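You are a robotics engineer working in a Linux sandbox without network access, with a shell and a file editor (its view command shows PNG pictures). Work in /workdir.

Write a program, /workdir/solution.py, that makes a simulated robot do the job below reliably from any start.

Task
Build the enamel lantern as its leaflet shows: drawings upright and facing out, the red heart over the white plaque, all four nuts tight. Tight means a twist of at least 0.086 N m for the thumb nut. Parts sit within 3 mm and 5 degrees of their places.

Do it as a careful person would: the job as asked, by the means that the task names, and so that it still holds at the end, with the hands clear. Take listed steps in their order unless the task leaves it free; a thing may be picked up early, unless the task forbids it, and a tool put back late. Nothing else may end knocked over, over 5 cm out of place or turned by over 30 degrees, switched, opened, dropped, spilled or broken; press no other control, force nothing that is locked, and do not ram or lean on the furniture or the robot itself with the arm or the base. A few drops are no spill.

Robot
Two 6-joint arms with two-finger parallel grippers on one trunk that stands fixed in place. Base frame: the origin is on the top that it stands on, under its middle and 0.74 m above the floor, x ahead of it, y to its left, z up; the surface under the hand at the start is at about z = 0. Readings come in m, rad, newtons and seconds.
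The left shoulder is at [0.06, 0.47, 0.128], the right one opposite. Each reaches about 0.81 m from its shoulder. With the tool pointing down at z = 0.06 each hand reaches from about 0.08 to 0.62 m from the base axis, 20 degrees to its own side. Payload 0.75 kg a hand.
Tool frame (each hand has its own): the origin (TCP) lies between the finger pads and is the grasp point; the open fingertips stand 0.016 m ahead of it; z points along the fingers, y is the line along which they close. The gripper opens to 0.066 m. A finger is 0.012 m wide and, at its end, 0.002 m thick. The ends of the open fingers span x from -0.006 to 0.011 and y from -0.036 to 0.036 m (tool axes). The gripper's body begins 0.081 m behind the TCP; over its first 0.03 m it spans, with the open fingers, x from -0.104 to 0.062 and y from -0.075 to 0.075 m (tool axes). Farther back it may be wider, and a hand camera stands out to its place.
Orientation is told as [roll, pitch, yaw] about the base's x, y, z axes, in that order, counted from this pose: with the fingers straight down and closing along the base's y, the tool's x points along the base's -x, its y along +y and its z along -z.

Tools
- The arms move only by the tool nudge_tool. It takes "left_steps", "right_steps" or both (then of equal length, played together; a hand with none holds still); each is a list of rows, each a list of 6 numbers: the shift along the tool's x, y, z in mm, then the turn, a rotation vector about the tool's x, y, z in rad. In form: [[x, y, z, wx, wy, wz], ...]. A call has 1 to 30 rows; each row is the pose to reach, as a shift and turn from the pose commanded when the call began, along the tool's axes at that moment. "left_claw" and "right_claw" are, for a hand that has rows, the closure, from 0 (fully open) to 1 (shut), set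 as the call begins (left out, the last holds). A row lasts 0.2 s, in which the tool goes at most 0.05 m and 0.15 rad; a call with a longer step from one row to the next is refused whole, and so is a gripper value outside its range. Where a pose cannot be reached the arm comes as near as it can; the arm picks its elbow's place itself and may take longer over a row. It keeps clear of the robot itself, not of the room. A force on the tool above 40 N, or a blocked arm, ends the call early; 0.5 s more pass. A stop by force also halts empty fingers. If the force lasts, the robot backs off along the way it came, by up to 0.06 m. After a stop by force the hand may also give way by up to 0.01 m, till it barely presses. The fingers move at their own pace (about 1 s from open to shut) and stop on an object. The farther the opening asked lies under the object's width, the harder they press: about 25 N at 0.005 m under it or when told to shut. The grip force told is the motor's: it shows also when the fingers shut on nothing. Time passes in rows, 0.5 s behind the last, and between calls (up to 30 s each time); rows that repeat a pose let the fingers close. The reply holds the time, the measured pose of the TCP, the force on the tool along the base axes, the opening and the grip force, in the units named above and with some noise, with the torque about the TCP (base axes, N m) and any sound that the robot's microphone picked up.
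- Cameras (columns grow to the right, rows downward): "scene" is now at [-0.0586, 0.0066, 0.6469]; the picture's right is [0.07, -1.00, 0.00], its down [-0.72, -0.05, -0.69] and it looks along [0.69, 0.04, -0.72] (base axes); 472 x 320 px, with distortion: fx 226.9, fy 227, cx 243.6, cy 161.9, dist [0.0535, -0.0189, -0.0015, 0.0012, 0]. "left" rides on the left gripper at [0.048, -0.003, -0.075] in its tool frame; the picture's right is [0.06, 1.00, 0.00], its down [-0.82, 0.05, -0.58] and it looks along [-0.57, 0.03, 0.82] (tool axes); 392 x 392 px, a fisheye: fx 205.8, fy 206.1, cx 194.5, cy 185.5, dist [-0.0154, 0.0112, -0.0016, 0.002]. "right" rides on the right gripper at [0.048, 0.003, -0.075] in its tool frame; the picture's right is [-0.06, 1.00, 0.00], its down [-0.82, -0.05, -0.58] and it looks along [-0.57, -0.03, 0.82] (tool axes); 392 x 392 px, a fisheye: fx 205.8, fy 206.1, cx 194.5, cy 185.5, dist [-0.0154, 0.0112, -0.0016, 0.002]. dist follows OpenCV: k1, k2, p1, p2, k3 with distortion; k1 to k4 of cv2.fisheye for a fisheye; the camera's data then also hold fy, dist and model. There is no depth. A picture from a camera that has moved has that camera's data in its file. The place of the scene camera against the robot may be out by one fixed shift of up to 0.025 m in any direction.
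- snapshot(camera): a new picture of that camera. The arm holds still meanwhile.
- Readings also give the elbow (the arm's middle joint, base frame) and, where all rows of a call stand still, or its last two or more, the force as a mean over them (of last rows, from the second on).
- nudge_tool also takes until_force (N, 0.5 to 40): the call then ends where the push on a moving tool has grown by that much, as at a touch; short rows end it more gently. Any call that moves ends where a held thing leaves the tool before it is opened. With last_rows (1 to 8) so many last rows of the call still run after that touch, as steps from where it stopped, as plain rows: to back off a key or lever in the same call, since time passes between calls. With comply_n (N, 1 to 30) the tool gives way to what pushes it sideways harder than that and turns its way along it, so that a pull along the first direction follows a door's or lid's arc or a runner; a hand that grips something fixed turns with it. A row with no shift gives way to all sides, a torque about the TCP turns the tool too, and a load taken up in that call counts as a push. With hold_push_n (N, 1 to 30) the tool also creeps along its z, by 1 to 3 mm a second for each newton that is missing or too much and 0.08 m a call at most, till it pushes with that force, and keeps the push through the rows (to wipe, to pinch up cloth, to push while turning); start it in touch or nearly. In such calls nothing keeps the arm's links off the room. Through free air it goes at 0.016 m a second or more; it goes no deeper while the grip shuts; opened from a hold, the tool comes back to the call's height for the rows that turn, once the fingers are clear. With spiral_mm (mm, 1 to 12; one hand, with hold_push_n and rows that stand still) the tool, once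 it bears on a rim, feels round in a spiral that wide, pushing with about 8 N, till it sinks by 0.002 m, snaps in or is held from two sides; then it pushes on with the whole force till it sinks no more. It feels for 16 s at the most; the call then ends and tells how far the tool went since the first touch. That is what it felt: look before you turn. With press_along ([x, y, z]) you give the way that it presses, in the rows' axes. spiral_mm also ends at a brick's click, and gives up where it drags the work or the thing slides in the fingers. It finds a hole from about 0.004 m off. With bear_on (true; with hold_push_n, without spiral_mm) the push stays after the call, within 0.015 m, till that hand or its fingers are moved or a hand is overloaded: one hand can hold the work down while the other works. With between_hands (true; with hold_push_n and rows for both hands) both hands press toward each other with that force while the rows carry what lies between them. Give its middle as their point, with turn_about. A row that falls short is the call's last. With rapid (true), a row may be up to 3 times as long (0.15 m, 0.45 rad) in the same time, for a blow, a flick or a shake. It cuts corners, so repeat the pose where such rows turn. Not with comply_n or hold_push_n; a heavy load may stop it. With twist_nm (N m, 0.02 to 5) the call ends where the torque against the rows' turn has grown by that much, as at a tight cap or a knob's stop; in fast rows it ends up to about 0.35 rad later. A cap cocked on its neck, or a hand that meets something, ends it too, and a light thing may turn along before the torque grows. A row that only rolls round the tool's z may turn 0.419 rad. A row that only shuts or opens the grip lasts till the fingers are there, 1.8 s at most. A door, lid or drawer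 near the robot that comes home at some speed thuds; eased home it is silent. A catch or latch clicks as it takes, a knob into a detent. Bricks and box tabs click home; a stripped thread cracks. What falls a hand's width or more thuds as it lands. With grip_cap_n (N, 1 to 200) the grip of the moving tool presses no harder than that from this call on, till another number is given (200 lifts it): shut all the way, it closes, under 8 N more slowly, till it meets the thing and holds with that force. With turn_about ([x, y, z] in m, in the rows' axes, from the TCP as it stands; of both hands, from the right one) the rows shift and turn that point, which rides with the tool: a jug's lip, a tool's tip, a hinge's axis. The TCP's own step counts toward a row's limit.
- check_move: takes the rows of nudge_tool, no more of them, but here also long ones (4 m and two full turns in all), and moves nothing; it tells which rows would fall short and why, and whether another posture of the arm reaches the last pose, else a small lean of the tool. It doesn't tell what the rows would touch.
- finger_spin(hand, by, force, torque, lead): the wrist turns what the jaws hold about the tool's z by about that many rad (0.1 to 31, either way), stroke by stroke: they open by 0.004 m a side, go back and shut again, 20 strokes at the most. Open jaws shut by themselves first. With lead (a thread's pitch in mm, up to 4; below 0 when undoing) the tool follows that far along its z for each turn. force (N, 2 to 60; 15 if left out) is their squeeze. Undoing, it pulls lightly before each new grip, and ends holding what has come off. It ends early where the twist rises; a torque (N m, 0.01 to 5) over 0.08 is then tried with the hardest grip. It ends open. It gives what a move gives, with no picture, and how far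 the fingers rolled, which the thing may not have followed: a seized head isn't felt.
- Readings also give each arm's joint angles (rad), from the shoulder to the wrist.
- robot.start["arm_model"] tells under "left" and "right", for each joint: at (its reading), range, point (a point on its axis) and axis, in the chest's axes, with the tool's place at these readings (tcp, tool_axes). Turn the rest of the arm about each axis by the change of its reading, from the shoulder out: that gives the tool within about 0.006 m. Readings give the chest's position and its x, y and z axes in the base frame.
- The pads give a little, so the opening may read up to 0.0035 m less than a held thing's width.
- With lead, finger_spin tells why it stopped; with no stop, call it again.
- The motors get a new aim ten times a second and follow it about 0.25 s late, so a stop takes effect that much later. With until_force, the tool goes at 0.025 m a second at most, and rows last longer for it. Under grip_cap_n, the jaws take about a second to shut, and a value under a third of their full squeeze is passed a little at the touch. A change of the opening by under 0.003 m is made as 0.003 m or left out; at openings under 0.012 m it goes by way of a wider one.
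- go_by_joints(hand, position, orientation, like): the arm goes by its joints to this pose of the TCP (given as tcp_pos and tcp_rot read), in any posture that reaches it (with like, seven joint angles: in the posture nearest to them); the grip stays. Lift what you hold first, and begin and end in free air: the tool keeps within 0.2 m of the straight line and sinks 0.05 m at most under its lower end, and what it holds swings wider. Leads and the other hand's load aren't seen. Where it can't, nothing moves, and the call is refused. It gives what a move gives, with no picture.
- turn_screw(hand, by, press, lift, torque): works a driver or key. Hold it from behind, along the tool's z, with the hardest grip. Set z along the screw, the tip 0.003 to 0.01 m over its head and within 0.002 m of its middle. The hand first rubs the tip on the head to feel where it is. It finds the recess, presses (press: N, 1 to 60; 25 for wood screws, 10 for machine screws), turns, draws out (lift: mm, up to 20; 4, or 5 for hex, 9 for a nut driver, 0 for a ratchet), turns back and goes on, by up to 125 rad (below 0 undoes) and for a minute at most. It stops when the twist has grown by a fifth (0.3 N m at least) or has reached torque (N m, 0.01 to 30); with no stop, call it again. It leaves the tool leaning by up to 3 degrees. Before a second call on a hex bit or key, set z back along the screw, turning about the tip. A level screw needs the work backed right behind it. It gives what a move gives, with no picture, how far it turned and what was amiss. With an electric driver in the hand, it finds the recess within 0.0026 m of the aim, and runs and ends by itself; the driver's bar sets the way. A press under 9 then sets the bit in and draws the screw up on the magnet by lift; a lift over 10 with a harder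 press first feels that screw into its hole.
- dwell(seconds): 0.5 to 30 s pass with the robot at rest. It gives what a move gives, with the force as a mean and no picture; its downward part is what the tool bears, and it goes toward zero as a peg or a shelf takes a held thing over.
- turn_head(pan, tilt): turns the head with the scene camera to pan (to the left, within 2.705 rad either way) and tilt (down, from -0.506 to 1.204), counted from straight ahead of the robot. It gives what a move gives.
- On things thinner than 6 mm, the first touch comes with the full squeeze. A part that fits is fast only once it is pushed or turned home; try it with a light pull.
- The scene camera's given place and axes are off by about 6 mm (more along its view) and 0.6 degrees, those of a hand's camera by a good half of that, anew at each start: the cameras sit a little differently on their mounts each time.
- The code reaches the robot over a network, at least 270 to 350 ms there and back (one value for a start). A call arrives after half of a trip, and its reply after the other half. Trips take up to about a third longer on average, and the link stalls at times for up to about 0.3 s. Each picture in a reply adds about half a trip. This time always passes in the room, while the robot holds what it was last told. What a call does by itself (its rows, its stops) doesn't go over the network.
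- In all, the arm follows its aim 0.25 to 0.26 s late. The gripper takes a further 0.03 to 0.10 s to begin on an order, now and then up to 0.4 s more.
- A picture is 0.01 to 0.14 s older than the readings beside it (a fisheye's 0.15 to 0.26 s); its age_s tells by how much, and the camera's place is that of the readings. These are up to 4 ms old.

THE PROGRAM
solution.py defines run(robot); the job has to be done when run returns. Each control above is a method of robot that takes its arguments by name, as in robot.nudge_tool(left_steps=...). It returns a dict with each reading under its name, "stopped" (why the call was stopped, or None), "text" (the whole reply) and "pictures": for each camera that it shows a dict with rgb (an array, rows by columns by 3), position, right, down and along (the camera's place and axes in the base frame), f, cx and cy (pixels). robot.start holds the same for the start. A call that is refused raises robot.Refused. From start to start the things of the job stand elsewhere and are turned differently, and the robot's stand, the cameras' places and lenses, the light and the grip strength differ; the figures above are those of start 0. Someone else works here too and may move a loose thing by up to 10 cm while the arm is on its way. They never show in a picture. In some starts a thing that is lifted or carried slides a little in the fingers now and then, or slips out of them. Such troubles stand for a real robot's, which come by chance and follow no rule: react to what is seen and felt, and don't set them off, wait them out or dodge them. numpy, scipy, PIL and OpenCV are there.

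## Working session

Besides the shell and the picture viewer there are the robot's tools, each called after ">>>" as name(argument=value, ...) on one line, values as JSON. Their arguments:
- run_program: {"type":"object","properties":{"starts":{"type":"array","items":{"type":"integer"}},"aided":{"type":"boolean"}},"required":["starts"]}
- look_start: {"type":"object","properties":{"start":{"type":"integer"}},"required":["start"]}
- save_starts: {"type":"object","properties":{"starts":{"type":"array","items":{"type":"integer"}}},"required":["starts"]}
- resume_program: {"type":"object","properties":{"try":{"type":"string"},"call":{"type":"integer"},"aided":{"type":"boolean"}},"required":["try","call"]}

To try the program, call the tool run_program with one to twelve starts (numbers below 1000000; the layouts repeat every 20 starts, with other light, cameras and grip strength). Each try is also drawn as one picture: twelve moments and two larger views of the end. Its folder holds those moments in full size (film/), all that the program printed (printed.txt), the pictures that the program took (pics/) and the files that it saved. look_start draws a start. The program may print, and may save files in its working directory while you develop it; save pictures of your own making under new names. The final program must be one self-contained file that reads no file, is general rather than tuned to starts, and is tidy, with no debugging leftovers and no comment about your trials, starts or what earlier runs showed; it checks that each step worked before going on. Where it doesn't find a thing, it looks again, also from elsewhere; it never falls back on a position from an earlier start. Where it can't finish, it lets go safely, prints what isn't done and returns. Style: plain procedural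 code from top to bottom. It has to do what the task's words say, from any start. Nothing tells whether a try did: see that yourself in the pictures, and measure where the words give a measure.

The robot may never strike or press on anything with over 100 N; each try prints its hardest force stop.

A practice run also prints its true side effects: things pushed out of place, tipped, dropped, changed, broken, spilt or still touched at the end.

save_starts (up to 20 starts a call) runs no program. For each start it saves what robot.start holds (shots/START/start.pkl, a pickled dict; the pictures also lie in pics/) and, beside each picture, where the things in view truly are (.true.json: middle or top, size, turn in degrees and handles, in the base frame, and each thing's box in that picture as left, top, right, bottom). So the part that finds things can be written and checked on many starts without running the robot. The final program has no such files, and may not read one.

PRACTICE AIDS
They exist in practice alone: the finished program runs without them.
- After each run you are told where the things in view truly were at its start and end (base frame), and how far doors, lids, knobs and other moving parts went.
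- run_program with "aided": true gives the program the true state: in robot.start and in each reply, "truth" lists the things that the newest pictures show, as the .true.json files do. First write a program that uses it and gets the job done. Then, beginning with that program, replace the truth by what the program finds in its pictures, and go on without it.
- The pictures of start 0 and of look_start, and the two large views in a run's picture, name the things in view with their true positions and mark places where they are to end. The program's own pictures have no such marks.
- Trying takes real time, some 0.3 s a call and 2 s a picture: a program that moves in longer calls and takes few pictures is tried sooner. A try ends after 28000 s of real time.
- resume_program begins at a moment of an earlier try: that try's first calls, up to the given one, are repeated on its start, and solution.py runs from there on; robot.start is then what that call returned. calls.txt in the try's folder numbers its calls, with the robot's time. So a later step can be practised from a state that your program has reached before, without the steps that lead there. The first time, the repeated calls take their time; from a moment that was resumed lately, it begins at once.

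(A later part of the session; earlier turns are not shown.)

```bash
cd /workdir; cat dev/src/d_seeing.py dev/src/e_arms.py
```

```text
# ---------------------------------------------------------------- seeing

def finger_points(hand, points, side):
    return (np.array(points) * MM + [0, ARMS[hand]["opening"] / 2, 0]) * [1, side, 1]


def blind_spots(pic, hand):
    """The pixels of a hand's picture that show the hand itself or lie outside the lens."""
    height, width = pic["rgb"].shape[:2]
    v, u = np.mgrid[:height, :width]
    mask = ((np.hypot(u - pic["cx"], v - pic["cy"]) > pic["f"]) | (v > 0.86 * height)).astype(np.uint8)
    to_lens = inverse(where(hand + " lens")) @ where(hand)
    for side in (1, -1):
        for piece in FINGER_PIECES:
            P = finger_points(hand, piece, side)
            P = P + np.linspace(0, 0.5, 5)[:, None, None, None] * (P[:, None] - P)
            cv2.fillConvexPoly(mask, cv2.convexHull(project(pic, carry(to_lens, P.reshape(-1, 3))).round().astype(np.int32)), 1)
    return cv2.dilate(mask, np.ones((5, 5))) > 0


def prepare(camera, pic):
    """Readies a picture for measuring; its lens frame takes up the small errors that belong to it alone."""
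    if camera == "scene":
        attach("scene lens", "scene mount", from_axes(pic["position"], [pic["right"], pic["down"], pic["along"]]),
               [0.1] * 3 + [0.5] * 3)
        blind = np.zeros(pic["rgb"].shape[:2], bool)
    else:
        attach(camera + " lens", camera + " mount", np.eye(4), [0.05] * 3 + [0.6] * 3)
        blind = blind_spots(pic, camera)
    return dict(pic, lens=camera + " lens", blind=blind, image=cv2.GaussianBlur(pic["rgb"].astype(np.float32), (0, 0), 0.6))


def picture(camera):
    return prepare(camera, STATE["robot"].snapshot(camera=camera)["pictures"][camera])


def in_picture(pic, M, edges):
    """Edge points of a frame at pose M: their pixels, their normals there and how they move with the frame."""
    lens = where(pic["lens"])
    R, P = lens[:3, :3], carry(M, edges[:, :3])
    local = carry(inverse(lens), P)
    uv = project(pic, local)
    slope = np.stack([(project(pic, local + 1e-6 * R[k]) - uv) / 1e-6 for k in range(3)], 2)
    tangent = np.einsum("nij,nj->ni", slope, edges[:, 3:] @ M[:3, :3].T)
    normal = unit(tangent)[:, ::-1] * [-1, 1]
    slope = np.einsum("ni,nij->nj", normal, slope)
    return dict(uv=uv, normal=normal, slope=np.c_[slope, np.cross(P - M[:3, 3], slope)], depth=norm(local),
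                weight=np.minimum(1.5 * norm(tangent) * norm(local) / pic["f"], 1) * (local[:, 2] > 0))


def only(edges, keep):
    return {key: value[keep] for key, value in edges.items()}


def finger_edges(pic, hand):
    lines = [line(*finger_points(hand, ends, side)[::side], 2 * MM) for side in (1, -1) for ends in FINGER_EDGES]
    edges = in_picture(pic, where(hand), np.vstack(lines))
    return dict(edges, step=np.full((len(edges["uv"]), 3), -0.577))


def part_edges(pic, name):
    """The visible edge points of a part, with the step in colour that each should show."""
    poses, lens = all_poses(), where(pic["lens"])
    eye = lens[:3, 3]
    edges = outline(FRAMES[name]["solids"], carry(inverse(poses[name]), eye))
    if name in ENAMELS:
        edges = edges[carry(poses[name], edges[:, :3])[:, 2] > 0.026]
    edges = in_picture(pic, poses[name], edges)
    size = np.array(pic["blind"].shape[::-1])
    u, v = np.clip(edges["uv"].round(), 0, size - 1).astype(int).T
    edges = only(edges, (edges["uv"] > 4).all(1) & (edges["uv"] < size - 5).all(1) & (edges["weight"] > 0.2) & ~pic["blind"][v, u])
    if not len(edges["uv"]):
        return edges
    across = np.vstack([edges["uv"] + k * edges["normal"] for k in (-1.1, -0.1, 0.1, 1.1)])
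    depth, owner, colour = cast(poses, eye, rays(pic, across) @ lens[:3, :3].T)
    tones = np.log(colour + 20).reshape(4, -1, 3)
    step, blurred = tones[2] - tones[1], tones[3] - tones[0]
    in_sight = (depth.reshape(4, -1)[1:3].max(0) > 0.995 * edges["depth"]) & (owner.reshape(4, -1)[1:3] == name).any(0)
    return only(dict(edges, step=unit(blurred)), in_sight & (norm(blurred) > 0.3) & (norm(blurred - step) < 0.7 * norm(blurred)))


def edge_peaks(image, edges, reach):
    """For each expected edge point the best steps across it: offsets in pixels and strengths up to 1."""
    s = np.arange(-reach - 1, reach + 1.01, 0.5)
    normal = edges["normal"]
    grid = edges["uv"][:, None] + s[:, None] * normal[:, None]
    profile = 0
    for k in (-1, 0, 1):
        q = (grid + k * normal[:, None, ::-1] * [1, -1]).astype(np.float32)
        profile = profile + cv2.remap(image, q[..., 0], q[..., 1], cv2.INTER_CUBIC, borderMode=cv2.BORDER_REPLICATE) / 3
    shade = edges["step"].mean(1, keepdims=True)
    hue = edges["step"] - shade
    rise = profile[:, 2:] - profile[:, :-2]
    tint = norm(np.cross(profile[:, 2:], profile[:, :-2])) / (cv2.blur(norm(profile), (13, 1))[:, 1:-1] + 1)
    size = np.hypot(norm(rise), tint * (1 + 6 * norm(hue)[:, None]))
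    a, b, c = size[:, :-2], size[:, 1:-1], size[:, 2:]
    offset = s[2:-2] + 0.25 * (a - c) / np.minimum(a - 2 * b + c, -1e-6)
    change = rise[:, 1:-1] / (profile[:, 2:-2] + 25)
    strength = np.hypot(1.7 * np.maximum(change.mean(2) * np.sign(shade), 0),
                        2.5 * np.maximum(np.einsum("nkc,nc->nk", change, hue / (norm(hue)[:, None] + 0.03)), 0))
    strength = np.where((b >= a) & (b > c), strength, 0)
    best = np.argsort(-strength, 1)[:, :2 + reach // 8]
    offset, strength = np.take_along_axis(offset, best, 1), np.take_along_axis(strength, best, 1)
    return np.where(strength > 0, offset, 99), strength ** 2 / (strength ** 2 + 0.06 ** 2) * edges["weight"][:, None]


def best_match(J, offset, strength, start, tries):
    """The unknowns (standard normal beforehand) that lay most edge points on a step; also weights and fits."""
    count, size = J.shape
    X = np.vstack([start, RANDOM.normal(size=(tries, size)) * RANDOM.uniform(0.3, 1.6, (tries, 1))])
    wide = ((3, 40), (2.5, 30), (2, 20), (1.5, 15), (1.1, 10), (0.8, 8)) if tries else ()
    rows = np.arange(count)
    offset, strength = offset.astype(np.float32), strength.astype(np.float32)
    for width, keep in wide + ((0.8, 5), (0.6, 3), (0.5, 1), (0.5, 1), (0.5, 1)):
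        fits = strength / (1 + ((offset - (X @ J.T).astype(np.float32)[..., None]) / width) ** 2)
        top = fits.max(2)
        i = np.argsort(0.5 * (X * X).sum(1) - top.sum(1))[:keep]
        pick = fits[i].argmax(2)
        weight = top[i] ** 2 / np.maximum(strength[rows, pick], 1e-6) / width ** 2 / 4
        X = np.linalg.solve((J.T * weight[:, None]) @ J + np.eye(size), ((weight * offset[rows, pick]) @ J)[..., None])[..., 0]
    return X[0], weight[0], top[i[0]]


def measure(pic, name, least=0.45):
    """Lays a part (or a hand's fingers) on the picture. Returns the share of its edges that fit, and learns from it if that is enough."""
    H = relative(name, pic["lens"])
    shared = STATE["cov"] @ H.T
    root = np.linalg.cholesky(H @ shared + np.diag((np.array([0.08] * 3 + [0.7] * 3) * MM) ** 2))
    gain = np.linalg.solve(root, shared.T).T
    before, x, score = STATE["mean"].copy(), np.zeros(6), 0.0
    for most, tries in ((36, 500), (5, 30), (2, 0)):
        edges = finger_edges(pic, name) if name in ARMS else part_edges(pic, name)
        if len(edges["uv"]) < 10:
            STATE["mean"] = before
            return 0.0
        J = edges["slope"] @ root
        reach = int(np.clip(3.5 * np.percentile(norm(J), 90) + 2, 2, most))
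        offset, strength = edge_peaks(pic["image"], edges, reach)
        x, weight, top = best_match(J, offset + (J @ x)[:, None], strength, x, min(tries, 4 * reach * reach))
        STATE["mean"] = before + gain @ x
        score = top.sum() / edges["weight"].sum()
    if score < least:
        STATE["mean"] = before
    else:
        STATE["cov"] -= gain @ (np.eye(6) - np.linalg.inv(J.T * weight @ J + np.eye(6))) @ gain.T
    return score


def patches(pic, name):
    """Places where the picture, laid flat, shows a patch like the part's, the clearest first."""
    z, height, radius, contrast = LOOKS[kind(name)]
    x, y = np.mgrid[0.0:0.58:0.0025, -0.5:0.55:0.0025]
    points = np.dstack([x, y, (z + height) * MM + 0 * x])
    uv = project(pic, carry(inverse(where(pic["lens"])), points)).astype(np.float32)
    c = np.log(pic["image"] + 12)
    layers = np.dstack([c[..., 1], c[..., 0] - c[..., 1], c[..., 1] - c[..., 2], np.ones_like(c[..., 0])])
    flat = cv2.remap(layers * ~pic["blind"][..., None], uv[..., 0], uv[..., 1], cv2.INTER_LINEAR)
    n = int((1.5 * radius + 6) / 2.5)
    d = 2.5 * np.hypot(*np.mgrid[-n:n + 1, -n:n + 1])
    inner, outer = [cv2.filter2D(flat, -1, zone / zone.sum()) for zone in (d < radius, (d > 1.15 * radius + 3) & (d <= 2.5 * n))]
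    seen = (inner / (inner[..., 3:] + 1e-6) - outer / (outer[..., 3:] + 1e-6))[..., :3] / [0.1, 0.035, 0.04]
    wanted = np.array(contrast) / [0.1, 0.035, 0.04]
    amount = seen @ wanted / (wanted @ wanted)
    fit = np.minimum(amount, 0.8 + 0.2 * amount) - 0.8 * norm(seen - amount[..., None] * wanted) / norm(wanted)
    fit = np.where((inner[..., 3] > 0.7) & (outer[..., 3] > 0.5), fit, 0)
    peaks = (fit >= cv2.dilate(fit, np.ones((n, n)))) & (fit > 0.25)
    order = np.argsort(-fit[peaks])[:30]
    return points[peaks][order] - [0, 0, height * MM], fit[peaks][order]


def suppose(pic, name, M):
    """Sets a part down at about this pose, as seen from the picture's lens."""
    turn = [0, 0, 0] if kind(name) in ROUND else [0, 50 * (name in ENAMELS), 80]
    attach(name, None, M, [100, 100, 3 if kind(name) in ROUND else 0.5] + turn)
    FRAMES[name]["solids"] = SHAPES[kind(name)]
    observe(relative(name, pic["lens"])[:2], np.zeros(2), [4 + LOOKS[kind(name)][1] / 4] * 2)


def find(pic, name):
    """Seeks a part anywhere in the picture, apart from where other parts are known to be. Tells whether it was found."""
    FRAMES.get(name, {}).update(solids=[])
    others = {other: M for other, M in all_poses().items() if other in PARTS and FRAMES[other]["parent"] != name}
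    eye = where(pic["lens"])[:3, 3]
    least = 0.5 if kind(name) == "nut" else 0.38
    best, most = None, 0.0
    for spot, clearness in zip(*patches(pic, name)):
        middle = spot + [0, 0, LOOKS[kind(name)][1] * MM]
        nearby = unit(middle + np.r_[np.zeros((1, 3)), 0.005 * np.eye(3)[:2], -0.005 * np.eye(3)[:2]] - eye)
        if (cast(others, eye, nearby)[1] != "table").sum() > 2 or clearness < most:
            continue
        suppose(pic, name, pose(spot))
        before = remember()
        score = measure(pic, name, 0)
        if score > least and score * clearness > most and all(norm(M[:2, 3] - where(name)[:2, 3]) > 0.016 for M in others.values()):
            best, most = upright(*where(name)[:2, 3], spot[2], heading(where(name))), score * clearness
        recall(before)
        FRAMES[name]["solids"] = []
    if best is not None:
        suppose(pic, name, best)
        measure(pic, name, least)
    return best is not None


def follow_up(pic, name, loose, little, much):
    """Measures a part whose frame (loose) has shifted by a little since the last look, or perhaps by much."""
    fade(loose, 1, little)
    before = remember()
    near = measure(pic, name)
    after = remember()
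    recall(before)
    fade(loose, 1, much)
    far = measure(pic, name)
    if far > max(near + 0.04, 0.45):
        return far
    recall(after)
    return near
# ---------------------------------------------------------------- moving the arms

JOINTS = [0, 1, 3, 4, 5, 6]
DOWN = np.diag([-1.0, 1, -1])
OPEN = 0.066
FRICTION = np.array([5, 10, 5, 2, 1.5, 3]) * MM
BACK_OFF = np.array([12, -16, -16, -16, 20, 16]) * MM
SLACK = np.array([0.4] * 3 + [1.5] * 3)


def read_pose(reading, hand):
    return pose(reading[hand + "_tcp_pos"], Rotation.from_euler("xyz", reading[hand + "_tcp_rot"]).as_matrix() @ DOWN)


def take_reading(reading):
    STATE["reading"] = reading
    for hand, arm in ARMS.items():
        q = np.array(reading[hand + "_joint angles"])[JOINTS]
        exact = solve(forward, hand, read_pose(reading, hand), q)
        q = q if exact is None or np.abs(exact - q).max() > 0.05 else exact
        kept = np.exp(-norm(q - arm.get("q", q)) / 0.8)
        fade(hand, kept, SLACK * np.sqrt(1 - kept ** 2))
        arm.update(q=q, opening=reading[hand + "_opening"])


def set_up(robot):
    start = robot.start
    FRAMES.clear()
    STATE.update(robot=robot, mean=np.zeros(0), cov=np.zeros((0, 0)))
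    attach("trunk", None, np.eye(4), np.zeros(6))
    attach("scene mount", None, np.eye(4), [12, 12, 12, 8, 8, 8])
    chest = from_axes(start["chest position"], start["chest axes"])
    for hand, side in zip(HANDS, (1, -1)):
        model = start["arm_model"][hand]
        ARMS[hand] = dict(axes=unit(np.array(model["axis"])[JOINTS]) @ chest[:3, :3].T,
                          points=carry(chest, np.array(model["point"])[JOINTS]), at=np.array(model["at"])[JOINTS],
                          range=np.array(model["range"])[JOINTS], tool=chest @ from_axes(model["tcp"], model["tool_axes"]),
                          slot=reserve([15, 10, 10, 50, 40, 60, 15, 15, 5, 5, 4, 6, 6]), side=side, aim=read_pose(start, hand),
                          lag=np.c_[np.zeros(6), FRICTION], lag_cov=np.eye(2) * (FRICTION / 3)[:, None, None] ** 2, held=None)
        attach(hand, None, np.eye(4), SLACK)
        axes = [(0.05996 * side, 0.9982, 0), (-0.8167, 0.04912 * side, -0.57494), (-0.57391, 0.03438 * side, 0.8182)]
        attach(hand + " mount", hand, from_axes((0.048, -0.00288 * side, -0.075), axes), [3.5, 3.5, 3.5, 5, 5, 5])
    take_reading(start)


def play(hand, aims, **options):
    """Runs the tool through these aims, which are poses as the motors read them. Tells whether nothing stopped it."""
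    arm = ARMS[hand]
    rows = [arm["aim"]]
    for M in aims:
        start, step = rows[-1], difference(M, rows[-1])
        n = int(max(norm(step[:3]) / 0.048, norm(step[3:]) / 0.13)) + 1
        rows += [shifted(start, step * k / n) for k in range(1, n + 1)]
    for i in range(1, len(rows), 20):
        steps = [(difference(inverse(arm["aim"]) @ M, np.eye(4)) * [1000, 1000, 1000, 1, 1, 1]).tolist() for M in rows[i:i + 20]]
        reading = STATE["robot"].nudge_tool(**{hand + "_steps": steps}, **options)
        take_reading(reading)
        arm["aim"] = rows[i:i + 20][-1]
        if reading["stopped"] or any("out of reach" in key for key in reading):
            arm["aim"] = read_pose(reading, hand)
            return False
    return True


def follow(hand, path, learn=True, rest=True, **options):
    """Takes the joints along a path. Each is aimed past it by its sag and its friction, which are learnt in free air.

    With rest, the aim goes back to the middle of the friction band at the end, so that the joints do not creep on.
    """
    arm = ARMS[hand]
    start, path = arm["q"], np.array(path)
    ways = np.clip(np.diff(np.vstack([start, path]), axis=0) / 2e-4, -1, 1)
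    aims = list(path + arm["lag"][:, 0] + arm["lag"][:, 1] * ways)
    aims += [aims[-1], aims[-1], path[-1] + arm["lag"][:, 0]] if rest else []
    done = play(hand, [forward(hand, q)[0] for q in aims], **options)
    moved = min(norm(path[-1] - start), 0.6) + 0.01
    arm["lag_cov"] += np.diag([0.015 ** 2, 0.001 ** 2]) * moved ** 1.5
    for j in np.flatnonzero(np.abs(ways[-1]) == 1) if done and learn and rest else ():
        shared = arm["lag_cov"][j] @ [1, ways[-1, j]]
        gain = shared / (shared @ [1, ways[-1, j]] + 0.0025 ** 2)
        arm["lag"][j] += gain * np.clip(path[-1, j] - arm["q"][j], -0.025, 0.025)
        arm["lag_cov"][j] -= np.outer(gain, shared)
    return done


def joints_for(hand, goal, near=None):
    """Joint angles that truly bring the tool to the goal, or None where they would come too near their limits."""
    arm = ARMS[hand]
    if near is None:
        out = goal[:2, 3] - 0.2 * goal[:2, 2] - arm["points"][0, :2]
        bearing = np.arctan2(out[1], out[0])
        near = np.array([-arm["side"] * bearing, 0.3, 1.2, 0, 1.4, arm["side"] * wrapped(heading(goal @ pose(R=DOWN)) - bearing)])
    error = STATE["mean"][FRAMES[hand]["slot"]]
    q = solve(true_forward, hand, goal @ inverse(pose(error[:3], rot(error[3:]))), near)
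    low, high = arm["range"].T + [[0.1, 0.1, 0.37, 0.1, 2.0, 0.08], [-0.08] * 6]
    return q if q is not None and (low < q).all() and (q < high).all() else None


def reach(hand, goal, near=None):
    q = joints_for(hand, goal, near)
    if q is None:
        raise RuntimeError("the %s hand cannot reach %s" % (hand, goal[:3, 3].round(3)))
    return q


def glide(hand, goal, pace=0.008, **options):
    """Moves the tool along a straight line, at most this far in a row and more slowly at both ends."""
    start, path = where(hand), [ARMS[hand]["q"]]
    step = difference(goal, start)
    n = int(1.5 * max(norm(step[:3]) / pace, norm(step[3:]) / 0.1)) + 1
    for t in np.arange(1, n + 1) / n:
        path.append(reach(hand, shifted(start, step * t * t * (3 - 2 * t)), path[-1]))
    return follow(hand, path[1:], **options)


def settle(hand, goal):
    """Backs every joint off, which lifts the tool, and eases it in at the goal: joints that stick cannot make small steps."""
    q = reach(hand, goal, ARMS[hand]["q"])
    follow(hand, [q + BACK_OFF * share for share in (0.7, 1, 0.8, 0.6, 0.45, 0.3, 0.2, 0.12, 0.06, 0.02, 0)])


def dip_way(hand, name):
    """How a held part moves, for each metre down, and how far the shoulder turns for that."""
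    way = at_point(forward(hand, ARMS[hand]["q"])[1], where(name)[:3, 3])[:, 1]
    return -way / way[2], -1 / way[2]


def dip(hand, name, depth):
    """Lowers a held part by the shoulder alone, so that the other joints stay stuck where they are."""
    turn = np.eye(6)[1] * dip_way(hand, name)[1] * depth
    follow(hand, [ARMS[hand]["q"] + turn * t for t in np.linspace(0, 1, int(abs(depth) / 0.002) + 2)[1:]], learn=False)


def set_opening(hand, opening, squeeze=200):
    closure = float(np.clip(1 - opening / OPEN, 0, 1))
    play(hand, [ARMS[hand]["aim"]] * 5, grip_cap_n=squeeze, **{hand + "_claw": closure})


def hand_points(opening):
    """Points on the hand's fingers, camera and body, in the tool's axes."""
    fingers = np.array([a + (b - a) * t for piece in np.array(FINGER_PIECES) for i, a in enumerate(piece) for b in piece[:i]
                        for t in np.linspace(0, 1, int(norm(b - a) / 8) + 2)]) + [0, opening / MM / 2, 0]
    body = np.mgrid[-104:63:8.3, -75:76:7.5, -111:-80:30].reshape(3, -1).T
    camera = np.mgrid[35:66:6, -18:19:6, -68:-67].reshape(3, -1).T
    return np.vstack([fingers, fingers * [1, -1, 1], body, camera]) * MM


def clearance(points, poses):
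    """The least distance from these points to the table and to the parts at these poses."""
    least = points[:, 2].min()
    for name, M in poses.items():
        near = carry(inverse(M), points[norm(points[:, :2] - M[:2, 3]) < 0.13])
        least = min([least] + [distance(solid, near).min() for solid in FRAMES[name]["solids"] if len(near)])
    return least


def travel(hand, goal, **options):
    """Swings the arm to the goal in an arch that is high enough for the hand and what it holds."""
    arm = ARMS[hand]
    start, end, poses = arm["q"], reach(hand, goal), all_poses()
    points = hand_points(max(arm["opening"], 0.04))
    if arm["held"]:
        M = inverse(where(hand)) @ poses.pop(arm["held"])
        points = np.vstack([points] + [carry(M, solid["edges"][:, :3]) for solid in FRAMES[arm["held"]]["solids"]])
    n = int(1.5 * np.abs((end - start) * [0.5, 0.5, 0.4, 0.35, 0.35, 0.33]).max() / 0.045) + 2
    t = np.arange(1, n + 1)[:, None] / n
    t = t * t * (3 - 2 * t)
    ends = min(clearance(carry(M, points), poses) for M in (where(hand), goal))
    for arch in np.arange(0, 0.5, 0.06):
        path = start + (end - start) * t - arch * np.eye(6)[1] * np.sin(np.pi * t) ** 0.7
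        if all(clearance(carry(true_forward(hand, q)[0], points), poses) > min(0.025, 0.8 * ends) for q in path):
            break
    if not follow(hand, path, **options):
        raise RuntimeError("the %s arm was stopped on its way" % hand)


def tool_pose(x, y, z, yaw=0.0, lean=0.0):
    """The tool pointing down and turned by yaw; with lean, its camera's side is the lower one."""
    return pose((x, y, z), rot((0, 0, yaw)) @ rot((0, -lean, 0)) @ DOWN)


def park(hand):
    x, y, _ = ARMS[hand]["points"][0]
    if norm(where(hand)[:2, 3] - [x + 0.25, y]) > 0.03:
        travel(hand, tool_pose(x + 0.25, y, 0.26), rest=False)
```

```bash
cd /workdir; cat dev/src/f_survey.py dev/src/g_handling.py dev/src/z_run.py; cat dev/lg.sh dev/ov.py dev/ovc.py dev/t_plan.py
```

```text
# ---------------------------------------------------------------- finding the kit

def known(name):
    return bool(FRAMES.get(name, {}).get("solids"))


def loose_parts():
    return [name for name in PARTS[1:] if not FRAMES.get(name, {}).get("parent")]


def look_round(wanted):
    """Finds all loose parts anew from the head. What is wanted and not seen from there, the hands look for."""
    for hand in HANDS:
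        park(hand)
    pic = picture("scene")
    for name in loose_parts():
        FRAMES.get(name, {}).update(solids=[])
    if not known("base") or follow_up(pic, "base", "base", STILL, MOVED) < 0.45:
        find(pic, "base")
    for name in loose_parts():
        find(pic, name)
    for x, y in ((0.2, 0.12), (0.35, 0.15), (0.3, 0.33), (0.15, 0.25)):
        for hand in HANDS:
            if all(known(name) for name in wanted):
                return
            travel(hand, tool_pose(x, y * ARMS[hand]["side"], 0.2, -0.8 * ARMS[hand]["side"], -0.2))
            pic = picture(hand)
            for name in wanted:
                known(name) or find(pic, name)
            park(hand)


def survey():
    """Finds the parts, then takes the measure of both arms on the base and its neighbours."""
    for hand in HANDS:
        measure(prepare(hand, STATE["robot"].start["pictures"][hand]), hand)
    for hand in HANDS:
        park(hand)
        for opening in (0.02, OPEN):
            set_opening(hand, opening)
            measure(picture(hand), hand)
    look_round(PARTS)
    for hand in HANDS:
        x, y, _ = where("base")[:3, 3]
        side = ARMS[hand]["side"]
        for dx, dy, z, yaw, lean in ((0, 0.06, 0.2, -0.9, 0.2), (0.02, 0.14, 0.16, 0.0, 0.0), (0, 0.06, 0.15, -1.57, 0.4)):
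            travel(hand, tool_pose(x + dx, y + side * dy, z, side * yaw, lean))
            pic = picture(hand)
            for name in ("base", "frame", *POSTS):
                measure(pic, name, 0.55)
        park(hand)
    turn = heading(where("base"))
    for rack, parts in (("stand", POSTS), ("rack", ENAMELS)):
        attach(rack, None, upright(*np.mean([where(name)[:3, 3] for name in parts], 0), turn), np.zeros(6))
# ---------------------------------------------------------------- taking and fitting a part

STILL = [0.05, 0.05, 0, 0, 0, 0.5]
MOVED = [4, 4, 0, 0, 0, 50]
CREEP = [0.1, 0.02, 0.1, 1, 3, 1]
SLIP = [2, 0.2, 2, 15, 80, 15]


def grip_on(name, turn, lean):
    """The tool's pose in the part's frame."""
    y, z = GRIPS[kind(name)]["at"]
    return upright(0, 0, 0, turn) @ tool_pose(0, y * MM, z * MM, 0, lean) @ pose(-PADS)


def jaws_for(name):
    return min((GRIPS[kind(name)]["width"] + 16) * MM, OPEN)


def effort(hand, name, tool, height):
    """What it costs to have the tool at this pose and to come down to it from that height: infinite if it cannot be."""
    top = joints_for(hand, raised(tool, height))
    if top is None or joints_for(hand, tool, top) is None:
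        return np.inf
    poses = {other: M for other, M in all_poses().items() if other != name}
    room = min(clearance(carry(raised(tool, h), hand_points(jaws_for(name))), poses) for h in (0, 0.015, 0.03))
    return np.inf if room < 0.0015 else 0.15 * abs(top[5]) + 0.3 * abs(top[3]) + max(0.7 - top[2], 0) + 150 * max(0.008 - room, 0)


def approach_height(name, seat):
    return max(GRIPS[kind(name)]["mouth"] + 20, ROD_TOP + 12 - seat[2, 3] / MM) * MM


def plan(name, seat, hands=HANDS):
    """The best hand and grip for taking a part to its seat, and the seat turned to suit them; or None."""
    rules, best, least = GRIPS[kind(name)], None, np.inf
    turns = np.array([-0.5, 0.5]) * np.pi if name in ENAMELS else np.arange(rules["turns"]) * 2 * np.pi / rules["turns"]
    for hand in hands:
        for rank, lean in enumerate(rules["leans"]):
            take = np.array([effort(hand, name, where(name) @ grip_on(name, turn, lean), 0.045) for turn in turns])
            if np.isinf(take.min()) or least < 0.5 * rank:
                continue
            give = np.array([effort(hand, name, where("base") @ seat @ grip_on(name, turn, lean), approach_height(name, seat)) for turn in turns])
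            a, b = [(take + give).argmin()] * 2 if name in ENAMELS else (take.argmin(), give.argmin())
            if take[a] + give[b] + 0.5 * rank < least:
                least = take[a] + give[b] + 0.5 * rank
                best = hand, grip_on(name, turns[a], lean), seat @ upright(0, 0, 0, turns[b] - turns[a])
    return best


def pick(name, hand, grip):
    """Looks at the part on the way down, grips it and lifts it. Tells whether the hand has it."""
    rules, arm = GRIPS[kind(name)], ARMS[hand]
    park(HANDS[hand == "left"])
    travel(hand, raised(where(name) @ grip, 0.045), **{hand + "_claw": 0.0})
    if follow_up(picture(hand), name, name, STILL, MOVED) < 0.45:
        return False
    glide(hand, raised(where(name) @ grip, 0.02), **{hand + "_claw": 1 - jaws_for(name) / OPEN})
    if follow_up(picture(hand), name, name, STILL, MOVED) < 0.45:
        return False
    glide(hand, where(name) @ grip, pace=0.005)
    for _ in range(3):
        if norm(difference(where(name) @ grip, where(hand))[:3]) > 0.0016:
            settle(hand, where(name) @ grip)
    before = where(name)
    set_opening(hand, 0, rules["squeeze"])
    if abs(arm["opening"] / MM - rules["width"] + 1.5) > 3.5:
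        set_opening(hand, jaws_for(name))
        glide(hand, raised(where(hand), 0.045))
        return False
    attach(hand + " grip", hand, pose(PADS), [0.7, 0.2, 0.7, 8, 15, 8])
    held = inverse(where(hand)) @ before
    attach(name, hand + " grip", pose(-PADS) @ shifted(held, difference(inverse(grip), held) * [0, 1, 0, 1, 0, 1]), np.zeros(6))
    arm["held"] = name
    glide(hand, raised(where(hand), 0.045), pace=0.006)
    return follow_up(picture(hand), name, hand + " grip", CREEP, SLIP) > 0.4


def bring(hand, goal):
    """The tool's pose that has the held part at the goal."""
    return goal @ inverse(where(ARMS[hand]["held"])) @ where(hand)


def seat_of(name):
    """Where a part belongs. A panel's seat follows the two posts whose grooves take it."""
    M = where("base") @ SEATS[name]
    if name not in ENAMELS:
        return M
    shifts = []
    for end in carry(M, [(0, -0.034, 0.069), (0, 0.034, 0.069)]):
        post = min(POSTS, key=lambda post: norm(where(post)[:2, 3] - end[:2]))
        shifts.append((carry(where(post) @ inverse(seat_of(post)), end) - end) @ M[:3, :3])
    return M @ upright(*np.mean(shifts, 0)[:2], 0, (shifts[0][0] - shifts[1][0]) / 0.068)


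def off_seat(name):
    return difference(where(name), seat_of(name))


def sight(hand, slip=CREEP):
    """Measures the lantern so far and the held part in a new picture of the hand."""
    pic, name = picture(hand), ARMS[hand]["held"]
    follow_up(pic, "base", "base", STILL, MOVED)
    for other in ("frame", *POSTS):
        if FRAMES[other]["parent"] == "base":
            measure(pic, other, 0.55)
    return follow_up(pic, name, hand + " grip", CREEP, slip) if name else 1.0


def line_up(hand, height):
    """Holds the part at this height, looking and correcting until a dip would take it into its seat."""
    name = ARMS[hand]["held"]
    rules = GRIPS[kind(name)]
    for tries in range(7):
        slant = dip_way(hand, name)[0] * [1, 1, 0, 0, 0, 0] * (height - rules["mouth"] * MM)
        goal = shifted(raised(seat_of(name), height), -slant)
        miss = difference(goal, where(name))
        log("line_up", name, miss * 1000, "sd", np.sqrt(np.diag(relative(name, "base") @ STATE["cov"] @ relative(name, "base").T)) * 1000)
        aside = norm(miss[:2]) + abs(miss[5]) * SHAPES[kind(name)][0]["half"][1] * (kind(name) not in ROUND)
        if tries and aside < (0.5 + 0.08 * tries) * rules["play"] * MM and abs(miss[2]) < 0.002 and norm(miss[3:5]) < 0.02:
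            return
        settle(hand, bring(hand, goal))
        sight(hand)


def let_go(hand, parent, local, spread):
    """Opens the fingers on a part that now rests on its parent, and lifts the hand off it."""
    name = ARMS[hand]["held"]
    set_opening(hand, min(jaws_for(name), ARMS[hand]["opening"] + 0.012))
    attach(name, parent, local, spread)
    ARMS[hand]["held"] = None
    glide(hand, raised(where(hand), 0.025), pace=0.006)


def enter(hand):
    """Lines the held part up over its seat and dips it, again and again if need be. Tells whether it went in."""
    name = ARMS[hand]["held"]
    mouth, high = GRIPS[kind(name)]["mouth"] * MM, approach_height(name, SEATS[name])
    travel(hand, bring(hand, raised(seat_of(name), high)))
    sight(hand, SLIP)
    for _ in range(6):
        glide(hand, bring(hand, raised(seat_of(name), mouth + 0.014)), pace=0.015)
        sight(hand, CREEP if name == "cup" else SLIP)
        line_up(hand, mouth + 0.0035)
        depth = min(mouth + 0.002, 0.007)
        dip(hand, name, off_seat(name)[2] - mouth + depth)
        log("dipped", (off_seat(name)[2] - mouth) * 1000)
        sight(hand, CREEP if name == "cup" else SLIP)
        log("seen", (off_seat(name)[2] - mouth) * 1000, off_seat(name) * 1000)
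        if off_seat(name)[2] < mouth - min(depth / 2, mouth - 0.0012):
            return True
    return False


def insert(hand):
    """Takes the held part home. Tells whether it got there."""
    name = ARMS[hand]["held"]
    if not enter(hand):
        return False
    while off_seat(name)[2] > 0.011:
        aim = max(off_seat(name)[2] - 0.025, 0.008)
        glide(hand, bring(hand, raised(seat_of(name), aim)), pace=0.005)
        log("down", off_seat(name) * 1000)
        if off_seat(name)[2] > aim + 0.004:
            return False
    glide(hand, bring(hand, raised(seat_of(name), -0.002)), pace=0.002, learn=False)
    log("home", off_seat(name) * 1000)
    let_go(hand, "base", SEATS[name], [0.5, 0.5, 0.1, 3, 3, 30 * (kind(name) == "post")])
    pic = picture(hand)
    follow_up(pic, "base", "base", STILL, MOVED)
    follow_up(pic, name, name, np.zeros(6), [1, 1, 3, 30, 30, 30])
    log("placed", off_seat(name) * 1000)
    glide(hand, raised(where(hand), max(0.14 - where(hand)[2, 3], 0.005)), pace=0.02, rest=False)
    return True
# ---------------------------------------------------------------- the job

def steps():
    """The leaflet's steps: which parts may serve, and their seat on the base."""
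    return [(["cup"], pose((0, 0, RECESS_FLOOR * MM))), (["light"], pose((0, 0, (RECESS_FLOOR + 1) * MM))),
            *[(POSTS, pose((x * MM, y * MM, POCKET_FLOOR * MM))) for x, y in CORNERS],
            *[([name], upright(0, 0, PLATE_TOP * MM, side * np.pi / 2) @ pose((-PITCH * MM, 0, 0)))
              for name, side in (("yellow", 1), ("red", 0), ("blue", -1), ("green", 2))],
            (["frame"], pose((0, 0, POST_TOP * MM)))]


def fit(names, seat):
    """Fits one of these parts to the seat, beginning anew where something goes wrong."""
    for attempt in range(4):
        free = [name for name in names if name in loose_parts()]
        if attempt or not any(map(known, free)):
            look_round(free)
        name = max(filter(known, free), key=lambda name: where(name)[1, 3])
        hand, grip, SEATS[name] = plan(name, seat)
        log("plan", name, hand, difference(where(name) @ grip, pose(R=DOWN)) * 1000)
        if not pick(name, hand, grip):
            if ARMS[hand]["held"]:
                break
            continue
        if insert(hand):
            return name
        break
    raise RuntimeError("could not fit the " + kind(names[0]))


def run(robot):
    set_up(robot)
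    survey()
    for names, seat in steps():
        fit(names, seat)
#!/bin/bash
R=${1:-$(ls /workdir/runs | tail -1)}; echo $R
grep -E "${2:-line_up|seen|home|placed|CHECK|FAIL|!!|rror|^\[[0-9 s]*\] base|plan|cpu}" /workdir/runs/$R/log.txt | sed -E 's/ +/ /g; s/\[ /[/g' | cut -c1-${3:-150}
"""usage: ov.py run call,call,.. [f] [crop u0,v0,u1,v1] [raw]"""
import sys,glob,pickle,os; sys.path.insert(0,'/workdir/dev')
import numpy as np,cv2, lantern as L, dbg
from mont import mont
np.set_printoptions(precision=2,suppress=True,linewidth=200)
def load(run,n):
    fs=sorted(glob.glob(f'/workdir/runs/{run}/ov/*.pkl'),key=lambda f:int(os.path.basename(f)[:-4])); ns=[int(os.path.basename(f)[:-4]) for f in fs]
    d=pickle.load(open(fs[ns.index(n)],'rb'))
    L.STATE.clear(); L.STATE.update(d['S']); L.FRAMES.clear(); L.FRAMES.update(d['F']); L.ARMS.clear(); L.ARMS.update(d['A'])
    L.SEATS.update(d.get('E',{}))
    for k,f in L.FRAMES.items():
        if f['solids']: f['solids']=L.SHAPES[L.kind(k)]
    pic=d['pic']; pic['rgb']=cv2.imdecode(pic['png'],1)
    pic['image']=cv2.GaussianBlur(pic['rgb'].astype(np.float32),(0,0),0.6)
    pic['blind']=np.zeros(pic['rgb'].shape[:2],bool) if d['cam']=='scene' else L.blind_spots(pic,d['cam'])
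    return pic,d
def calls(run): return sorted(int(os.path.basename(f)[:-4]) for f in glob.glob(f'/workdir/runs/{run}/ov/*.pkl'))
if __name__=='__main__':
    f=float(sys.argv[3]) if len(sys.argv)>3 else 2; ims=[]
    for item in sys.argv[2].split(','):
        run,n=(item.split(':') if ':' in item else (sys.argv[1],item))
        pic,d=load(run,int(n)); im=dbg.overlay(pic,[] if 'raw' in sys.argv else d['names'],f)
        if d['cam']!='scene': im=np.ascontiguousarray(im[::-1,::-1])
        if len(sys.argv)>4 and ',' in sys.argv[4]: a=(np.array(eval(sys.argv[4]))*f).astype(int); im=np.ascontiguousarray(im[a[1]:a[3],a[0]:a[2]])
        cv2.putText(im,str(n),(5,20),0,.7,(255,255,0),2); ims.append(im)
    mont(ims,'/workdir/tmp/a.png',cols=min(len(ims),max(1,1700//ims[0].shape[1])),f=1,flip=False)
"""usage: ovc.py run call:name,... [size] [cols]; crops round a part: raw and overlay"""
import sys; sys.path.insert(0,'/workdir/dev')
from ov import *
def crop(pic,names,size,raw=False,margin=8):
    uv=np.vstack([L.in_picture(pic,L.where(n),np.vstack([s['edges'] for s in L.FRAMES[n]['solids']]))['uv'] for n in names[:1]]); uv=np.clip(uv,0,391)
    c=((uv.min(0)+uv.max(0))/2); r=(uv.max(0)-uv.min(0)).max()/2+margin; f=int(size/2/r)+1
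    im=dbg.overlay(pic,[] if raw else names,f); im=cv2.copyMakeBorder(im,*[200*f]*4,0); a=((c-r+200)*f).astype(int); b=((c+r+200)*f).astype(int)
    return np.ascontiguousarray(cv2.resize(im[a[1]:b[1],a[0]:b[0]],(size,size),interpolation=cv2.INTER_AREA)[::-1,::-1])
if __name__=='__main__':
    ims=[]; size=int(sys.argv[3]) if len(sys.argv)>3 else 330
    for item in sys.argv[2].split(','):
        *run,n,name=item.split(':'); pic,d=load(run[0] if run else sys.argv[1],int(n)); raw=name.endswith('!'); names=name.rstrip('!').replace('_',' ').split('+')
        im=crop(pic,names,size,raw); cv2.putText(im,n,(5,20),0,.6,(255,255,0),2); ims.append(im)
    mont(ims,'/workdir/tmp/a.png',cols=min(len(ims),int(sys.argv[4]) if len(sys.argv)>4 else 1600//size),f=1,flip=False)
import sys; sys.path.insert(0,'/workdir/dev')
import pickle,json,types,time; from lantern import *
np.set_printoptions(precision=2,suppress=True,linewidth=200)
NM={'base':'lantern base','frame':'top frame','post':'grooved post','cup':'candle cup','light':'tea light','nut':'thumb nut','dome':'copper dome','red':'red heart panel','blue':'blue flower panel','green':'green leaf panel','yellow':'yellow star panel'}
def world(s):
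    st=pickle.load(open(f'/workdir/shots/{s}/start.pkl','rb')); T=json.load(open(f'/workdir/shots/{s}/pics/000_scene.true.json'))['things']
    set_up(types.SimpleNamespace(start=st))
    for k,nm in NM.items():
        for i,t in enumerate([t for t in T if t['name']==nm]):
            n=k+(' %d'%(i+1) if k in('post','nut') else ''); attach(n,None,upright(*t['centre'][:2],round(t['foot_top_z'][0],3)),[0]*6)
    for rack, parts in (("stand", POSTS), ("rack", ENAMELS)): attach(rack, None, pose(np.mean([where(name)[:3, 3] for name in parts], 0)), np.zeros(6))
if __name__=='__main__':
  for s in eval(sys.argv[1]):
    world(s); out=[]; t0=time.time()
    seats=[('cup',pose((0,0,RECESS_FLOOR*MM))),('light',pose((0,0,(RECESS_FLOOR+1)*MM)))]
    seats+=[(n,pose((x*MM,y*MM,POCKET_FLOOR*MM))) for n,(x,y) in zip(sorted(POSTS,key=lambda n:-where(n)[1,3]),CORNERS)]
    seats+=[(n,upright(0,0,PLATE_TOP*MM,a*np.pi/2)@pose((-PITCH*MM,0,0))) for n,a in (('yellow',1),('red',0),('blue',-1),('green',2))]
    seats+=[('frame',pose((0,0,POST_TOP*MM)))]+[(n,pose((x*MM,y*MM,FRAME_TOP*MM))) for n,(x,y) in zip(NUTS[:3],CORNERS[1:])]+[('dome',pose((0,0,(FRAME_TOP-3)*MM)))]
    for n,seat in seats:
        p=plan(n,seat)
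        out.append(n[:2]+(':%s%.1f/%.0f/%.0f'%(p[0][0],np.arccos(-p[1][2,2]),np.degrees(heading(where(n)@p[1]@pose(R=DOWN))),np.degrees(heading(p[2]@p[1]@pose(R=DOWN)))) if p else ':NONE')); attach(n,'base',seat,[0]*6)
    print(s,where('base')[:2,3],'%.0fs'%(time.time()-t0),' '.join(out))
```

```bash
cd /workdir; ls runs runs/016_start9 runs/016_start9/film | head -80; tail -30 runs/016_start9/log.txt | cut -c1-220
```

```text
runs:
002_start1
003_start0
004_start0
005_start1
005_start4
005_start9
006_start1
006_start4
007_start0
007_start9
008_start9
009_start2
009_start8
010_start9
011_start9
012_start9
013_start9
014_start9
015_start9
016_start9

runs/016_start9:
calls.txt
ck_light1.pkl
ck_post2.pkl
ck_post3.pkl
ck_post4.pkl
ck_post5.pkl
ck_yellow6.pkl
film
film.png
log.txt
ov
pics
printed.txt
solution.py

runs/016_start9/film:
00_69s.png
01_89s.png
02_112s.png
03_148s.png
04_181s.png
05_217s.png
06_256s.png
07_303s.png
08_354s.png
09_448s.png
10_529s.png
11_570s.png
[219 515s] glide r 7 at [138.8  42.2 116.9] miss [-1.  -3.1 -2.6] dq [ 0.7 -2.3  9.6  0.5  3.1 -5.6] F [-1.1 -2.8 -2.6] op 29.5
[220 515s] placed [ 0.1  0.5  0.  -1.   0.5 -1.7]
[220 515s] pic right base=0.79 post1=0.74
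[221 517s] glide r 2 at [138.5  39.8 138.9] miss [-0.2 -2.4 -1.1] dq [-0.1 -5.8 11.8 -0.5 -4.1 -3.8] F [-0.3  0.4 -2.7] op 29.5
[221 517s] base[ 0.6 -3.3 -0.5]([0.18, 0.011, 0.057], [0.006, 0.109], -90.0, 0) post1[ 0.6 -1.9  0.5]([0.139, 0.051, 0.057], [0.019, 0.094], -90.0, 0)
[221 517s] CHECKPOINT yellow6
[221 517s] plan yellow left [  192.7  -110.4    81.6  -277.5  -351.7 -1564.8]
[223 524s] travel r 24 at [ 308.7 -466.1  269.4] miss [-1.3  4.   9.5] dq [ -7.8 -28.9  -7.3  29.9  -7.2  -9. ] F [3.8 1.  1.9] op 29.5
[225 531s] travel l 24 at [ 194.  -110.   121.8] miss [ 1.3  0.5 -4.6] dq [-3.3 10.5 -5.1  2.7  6.1 -4.1] F [ 0.9 -1.4  0.3] op 65.5
[226 531s] pic left yellow=0.16
[228 538s] travel l 23 at [307.1 467.8 267.4] miss [-3.  -2.3  6.9] dq [ -4.2 -28.   -0.2  16.7  -3.7  -7.2] F [ 3.8 -0.6  2.7] op 65.5
[229 538s] plan yellow left [  230.5  -131.     81.7  -299.8  -327.9 -1550.2]
[229 538s] pic scene base=0.68 frame=0.75 dome=0.73 red=0.64 blue=0.87 green=0.89 yellow=0.85 nut1=0.89 nut2=0.90 nut3=0.89 nut4=0.91
[231 549s] travel l 22 at [ 229.3 -129.3  126.5] miss [-1.3  1.7 -0.2] dq [ 2.  -9.6 17.7 -2.9 -6.1 -2.3] F [-2.1  4.9 -1.5] op 65.5
[232 549s] pic left yellow=0.51
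[233 552s] glide l 5 at [ 231.7 -132.5  100.7] miss [ 0.8 -1.4 -0.9] dq [-2.9  6.4 -8.   8.  -0.2 -0.8] F [ 1.6 -6.2  1. ] op 18.2
[234 552s] pic left yellow=0.54
[235 555s] glide l 6 at [ 231.2 -131.    81.5] miss [0.7 1.7 0.1] dq [-4.7 -1.9  2.6  9.1  5.4 -4.2] F [-1.8  6.9 -1.9] op 18.2
[236 559s] settle l 11 at [ 229.5 -132.2   79.3] miss [-0.8  0.5 -2.1] dq [ 1.3  1.9  2.6 -1.2  0.1  0.7] F [-2.   4.2 -1.6] op 18.2
[237 563s] settle l 11 at [ 230.  -133.3   80.1] miss [-0.4 -0.6 -1.4] dq [ 0.2  2.5  0.4  2.6 -3.6 -4.5] F [-0.4 -0.1 -0.5] op 18.2
[239 569s] glide l 12 at [ 232.4 -133.9  119.2] miss [ 0.7 -1.4 -6.1] dq [ 0.5 13.5 -5.8 -2.8 -3.7  0.4] F [  2.6 -11.3   0.2] op 0.5
[240 569s] Traceback (most recent call last):
  File "solution.py", line 11, in run
    checkpoint('%s%d'%(kind(names[0]),i)); n=L.fit(names,seat); log(truth_err(['base',n]))
                                             ~~~~~^^^^^^^^^^^^
  File "/workdir/dev/lantern.py", line 1061, in fit
    raise RuntimeError("could not fit the " + kind(names[0]))
RuntimeError: could not fit the yellow

[240 569s] pic left yellow=0.43
```

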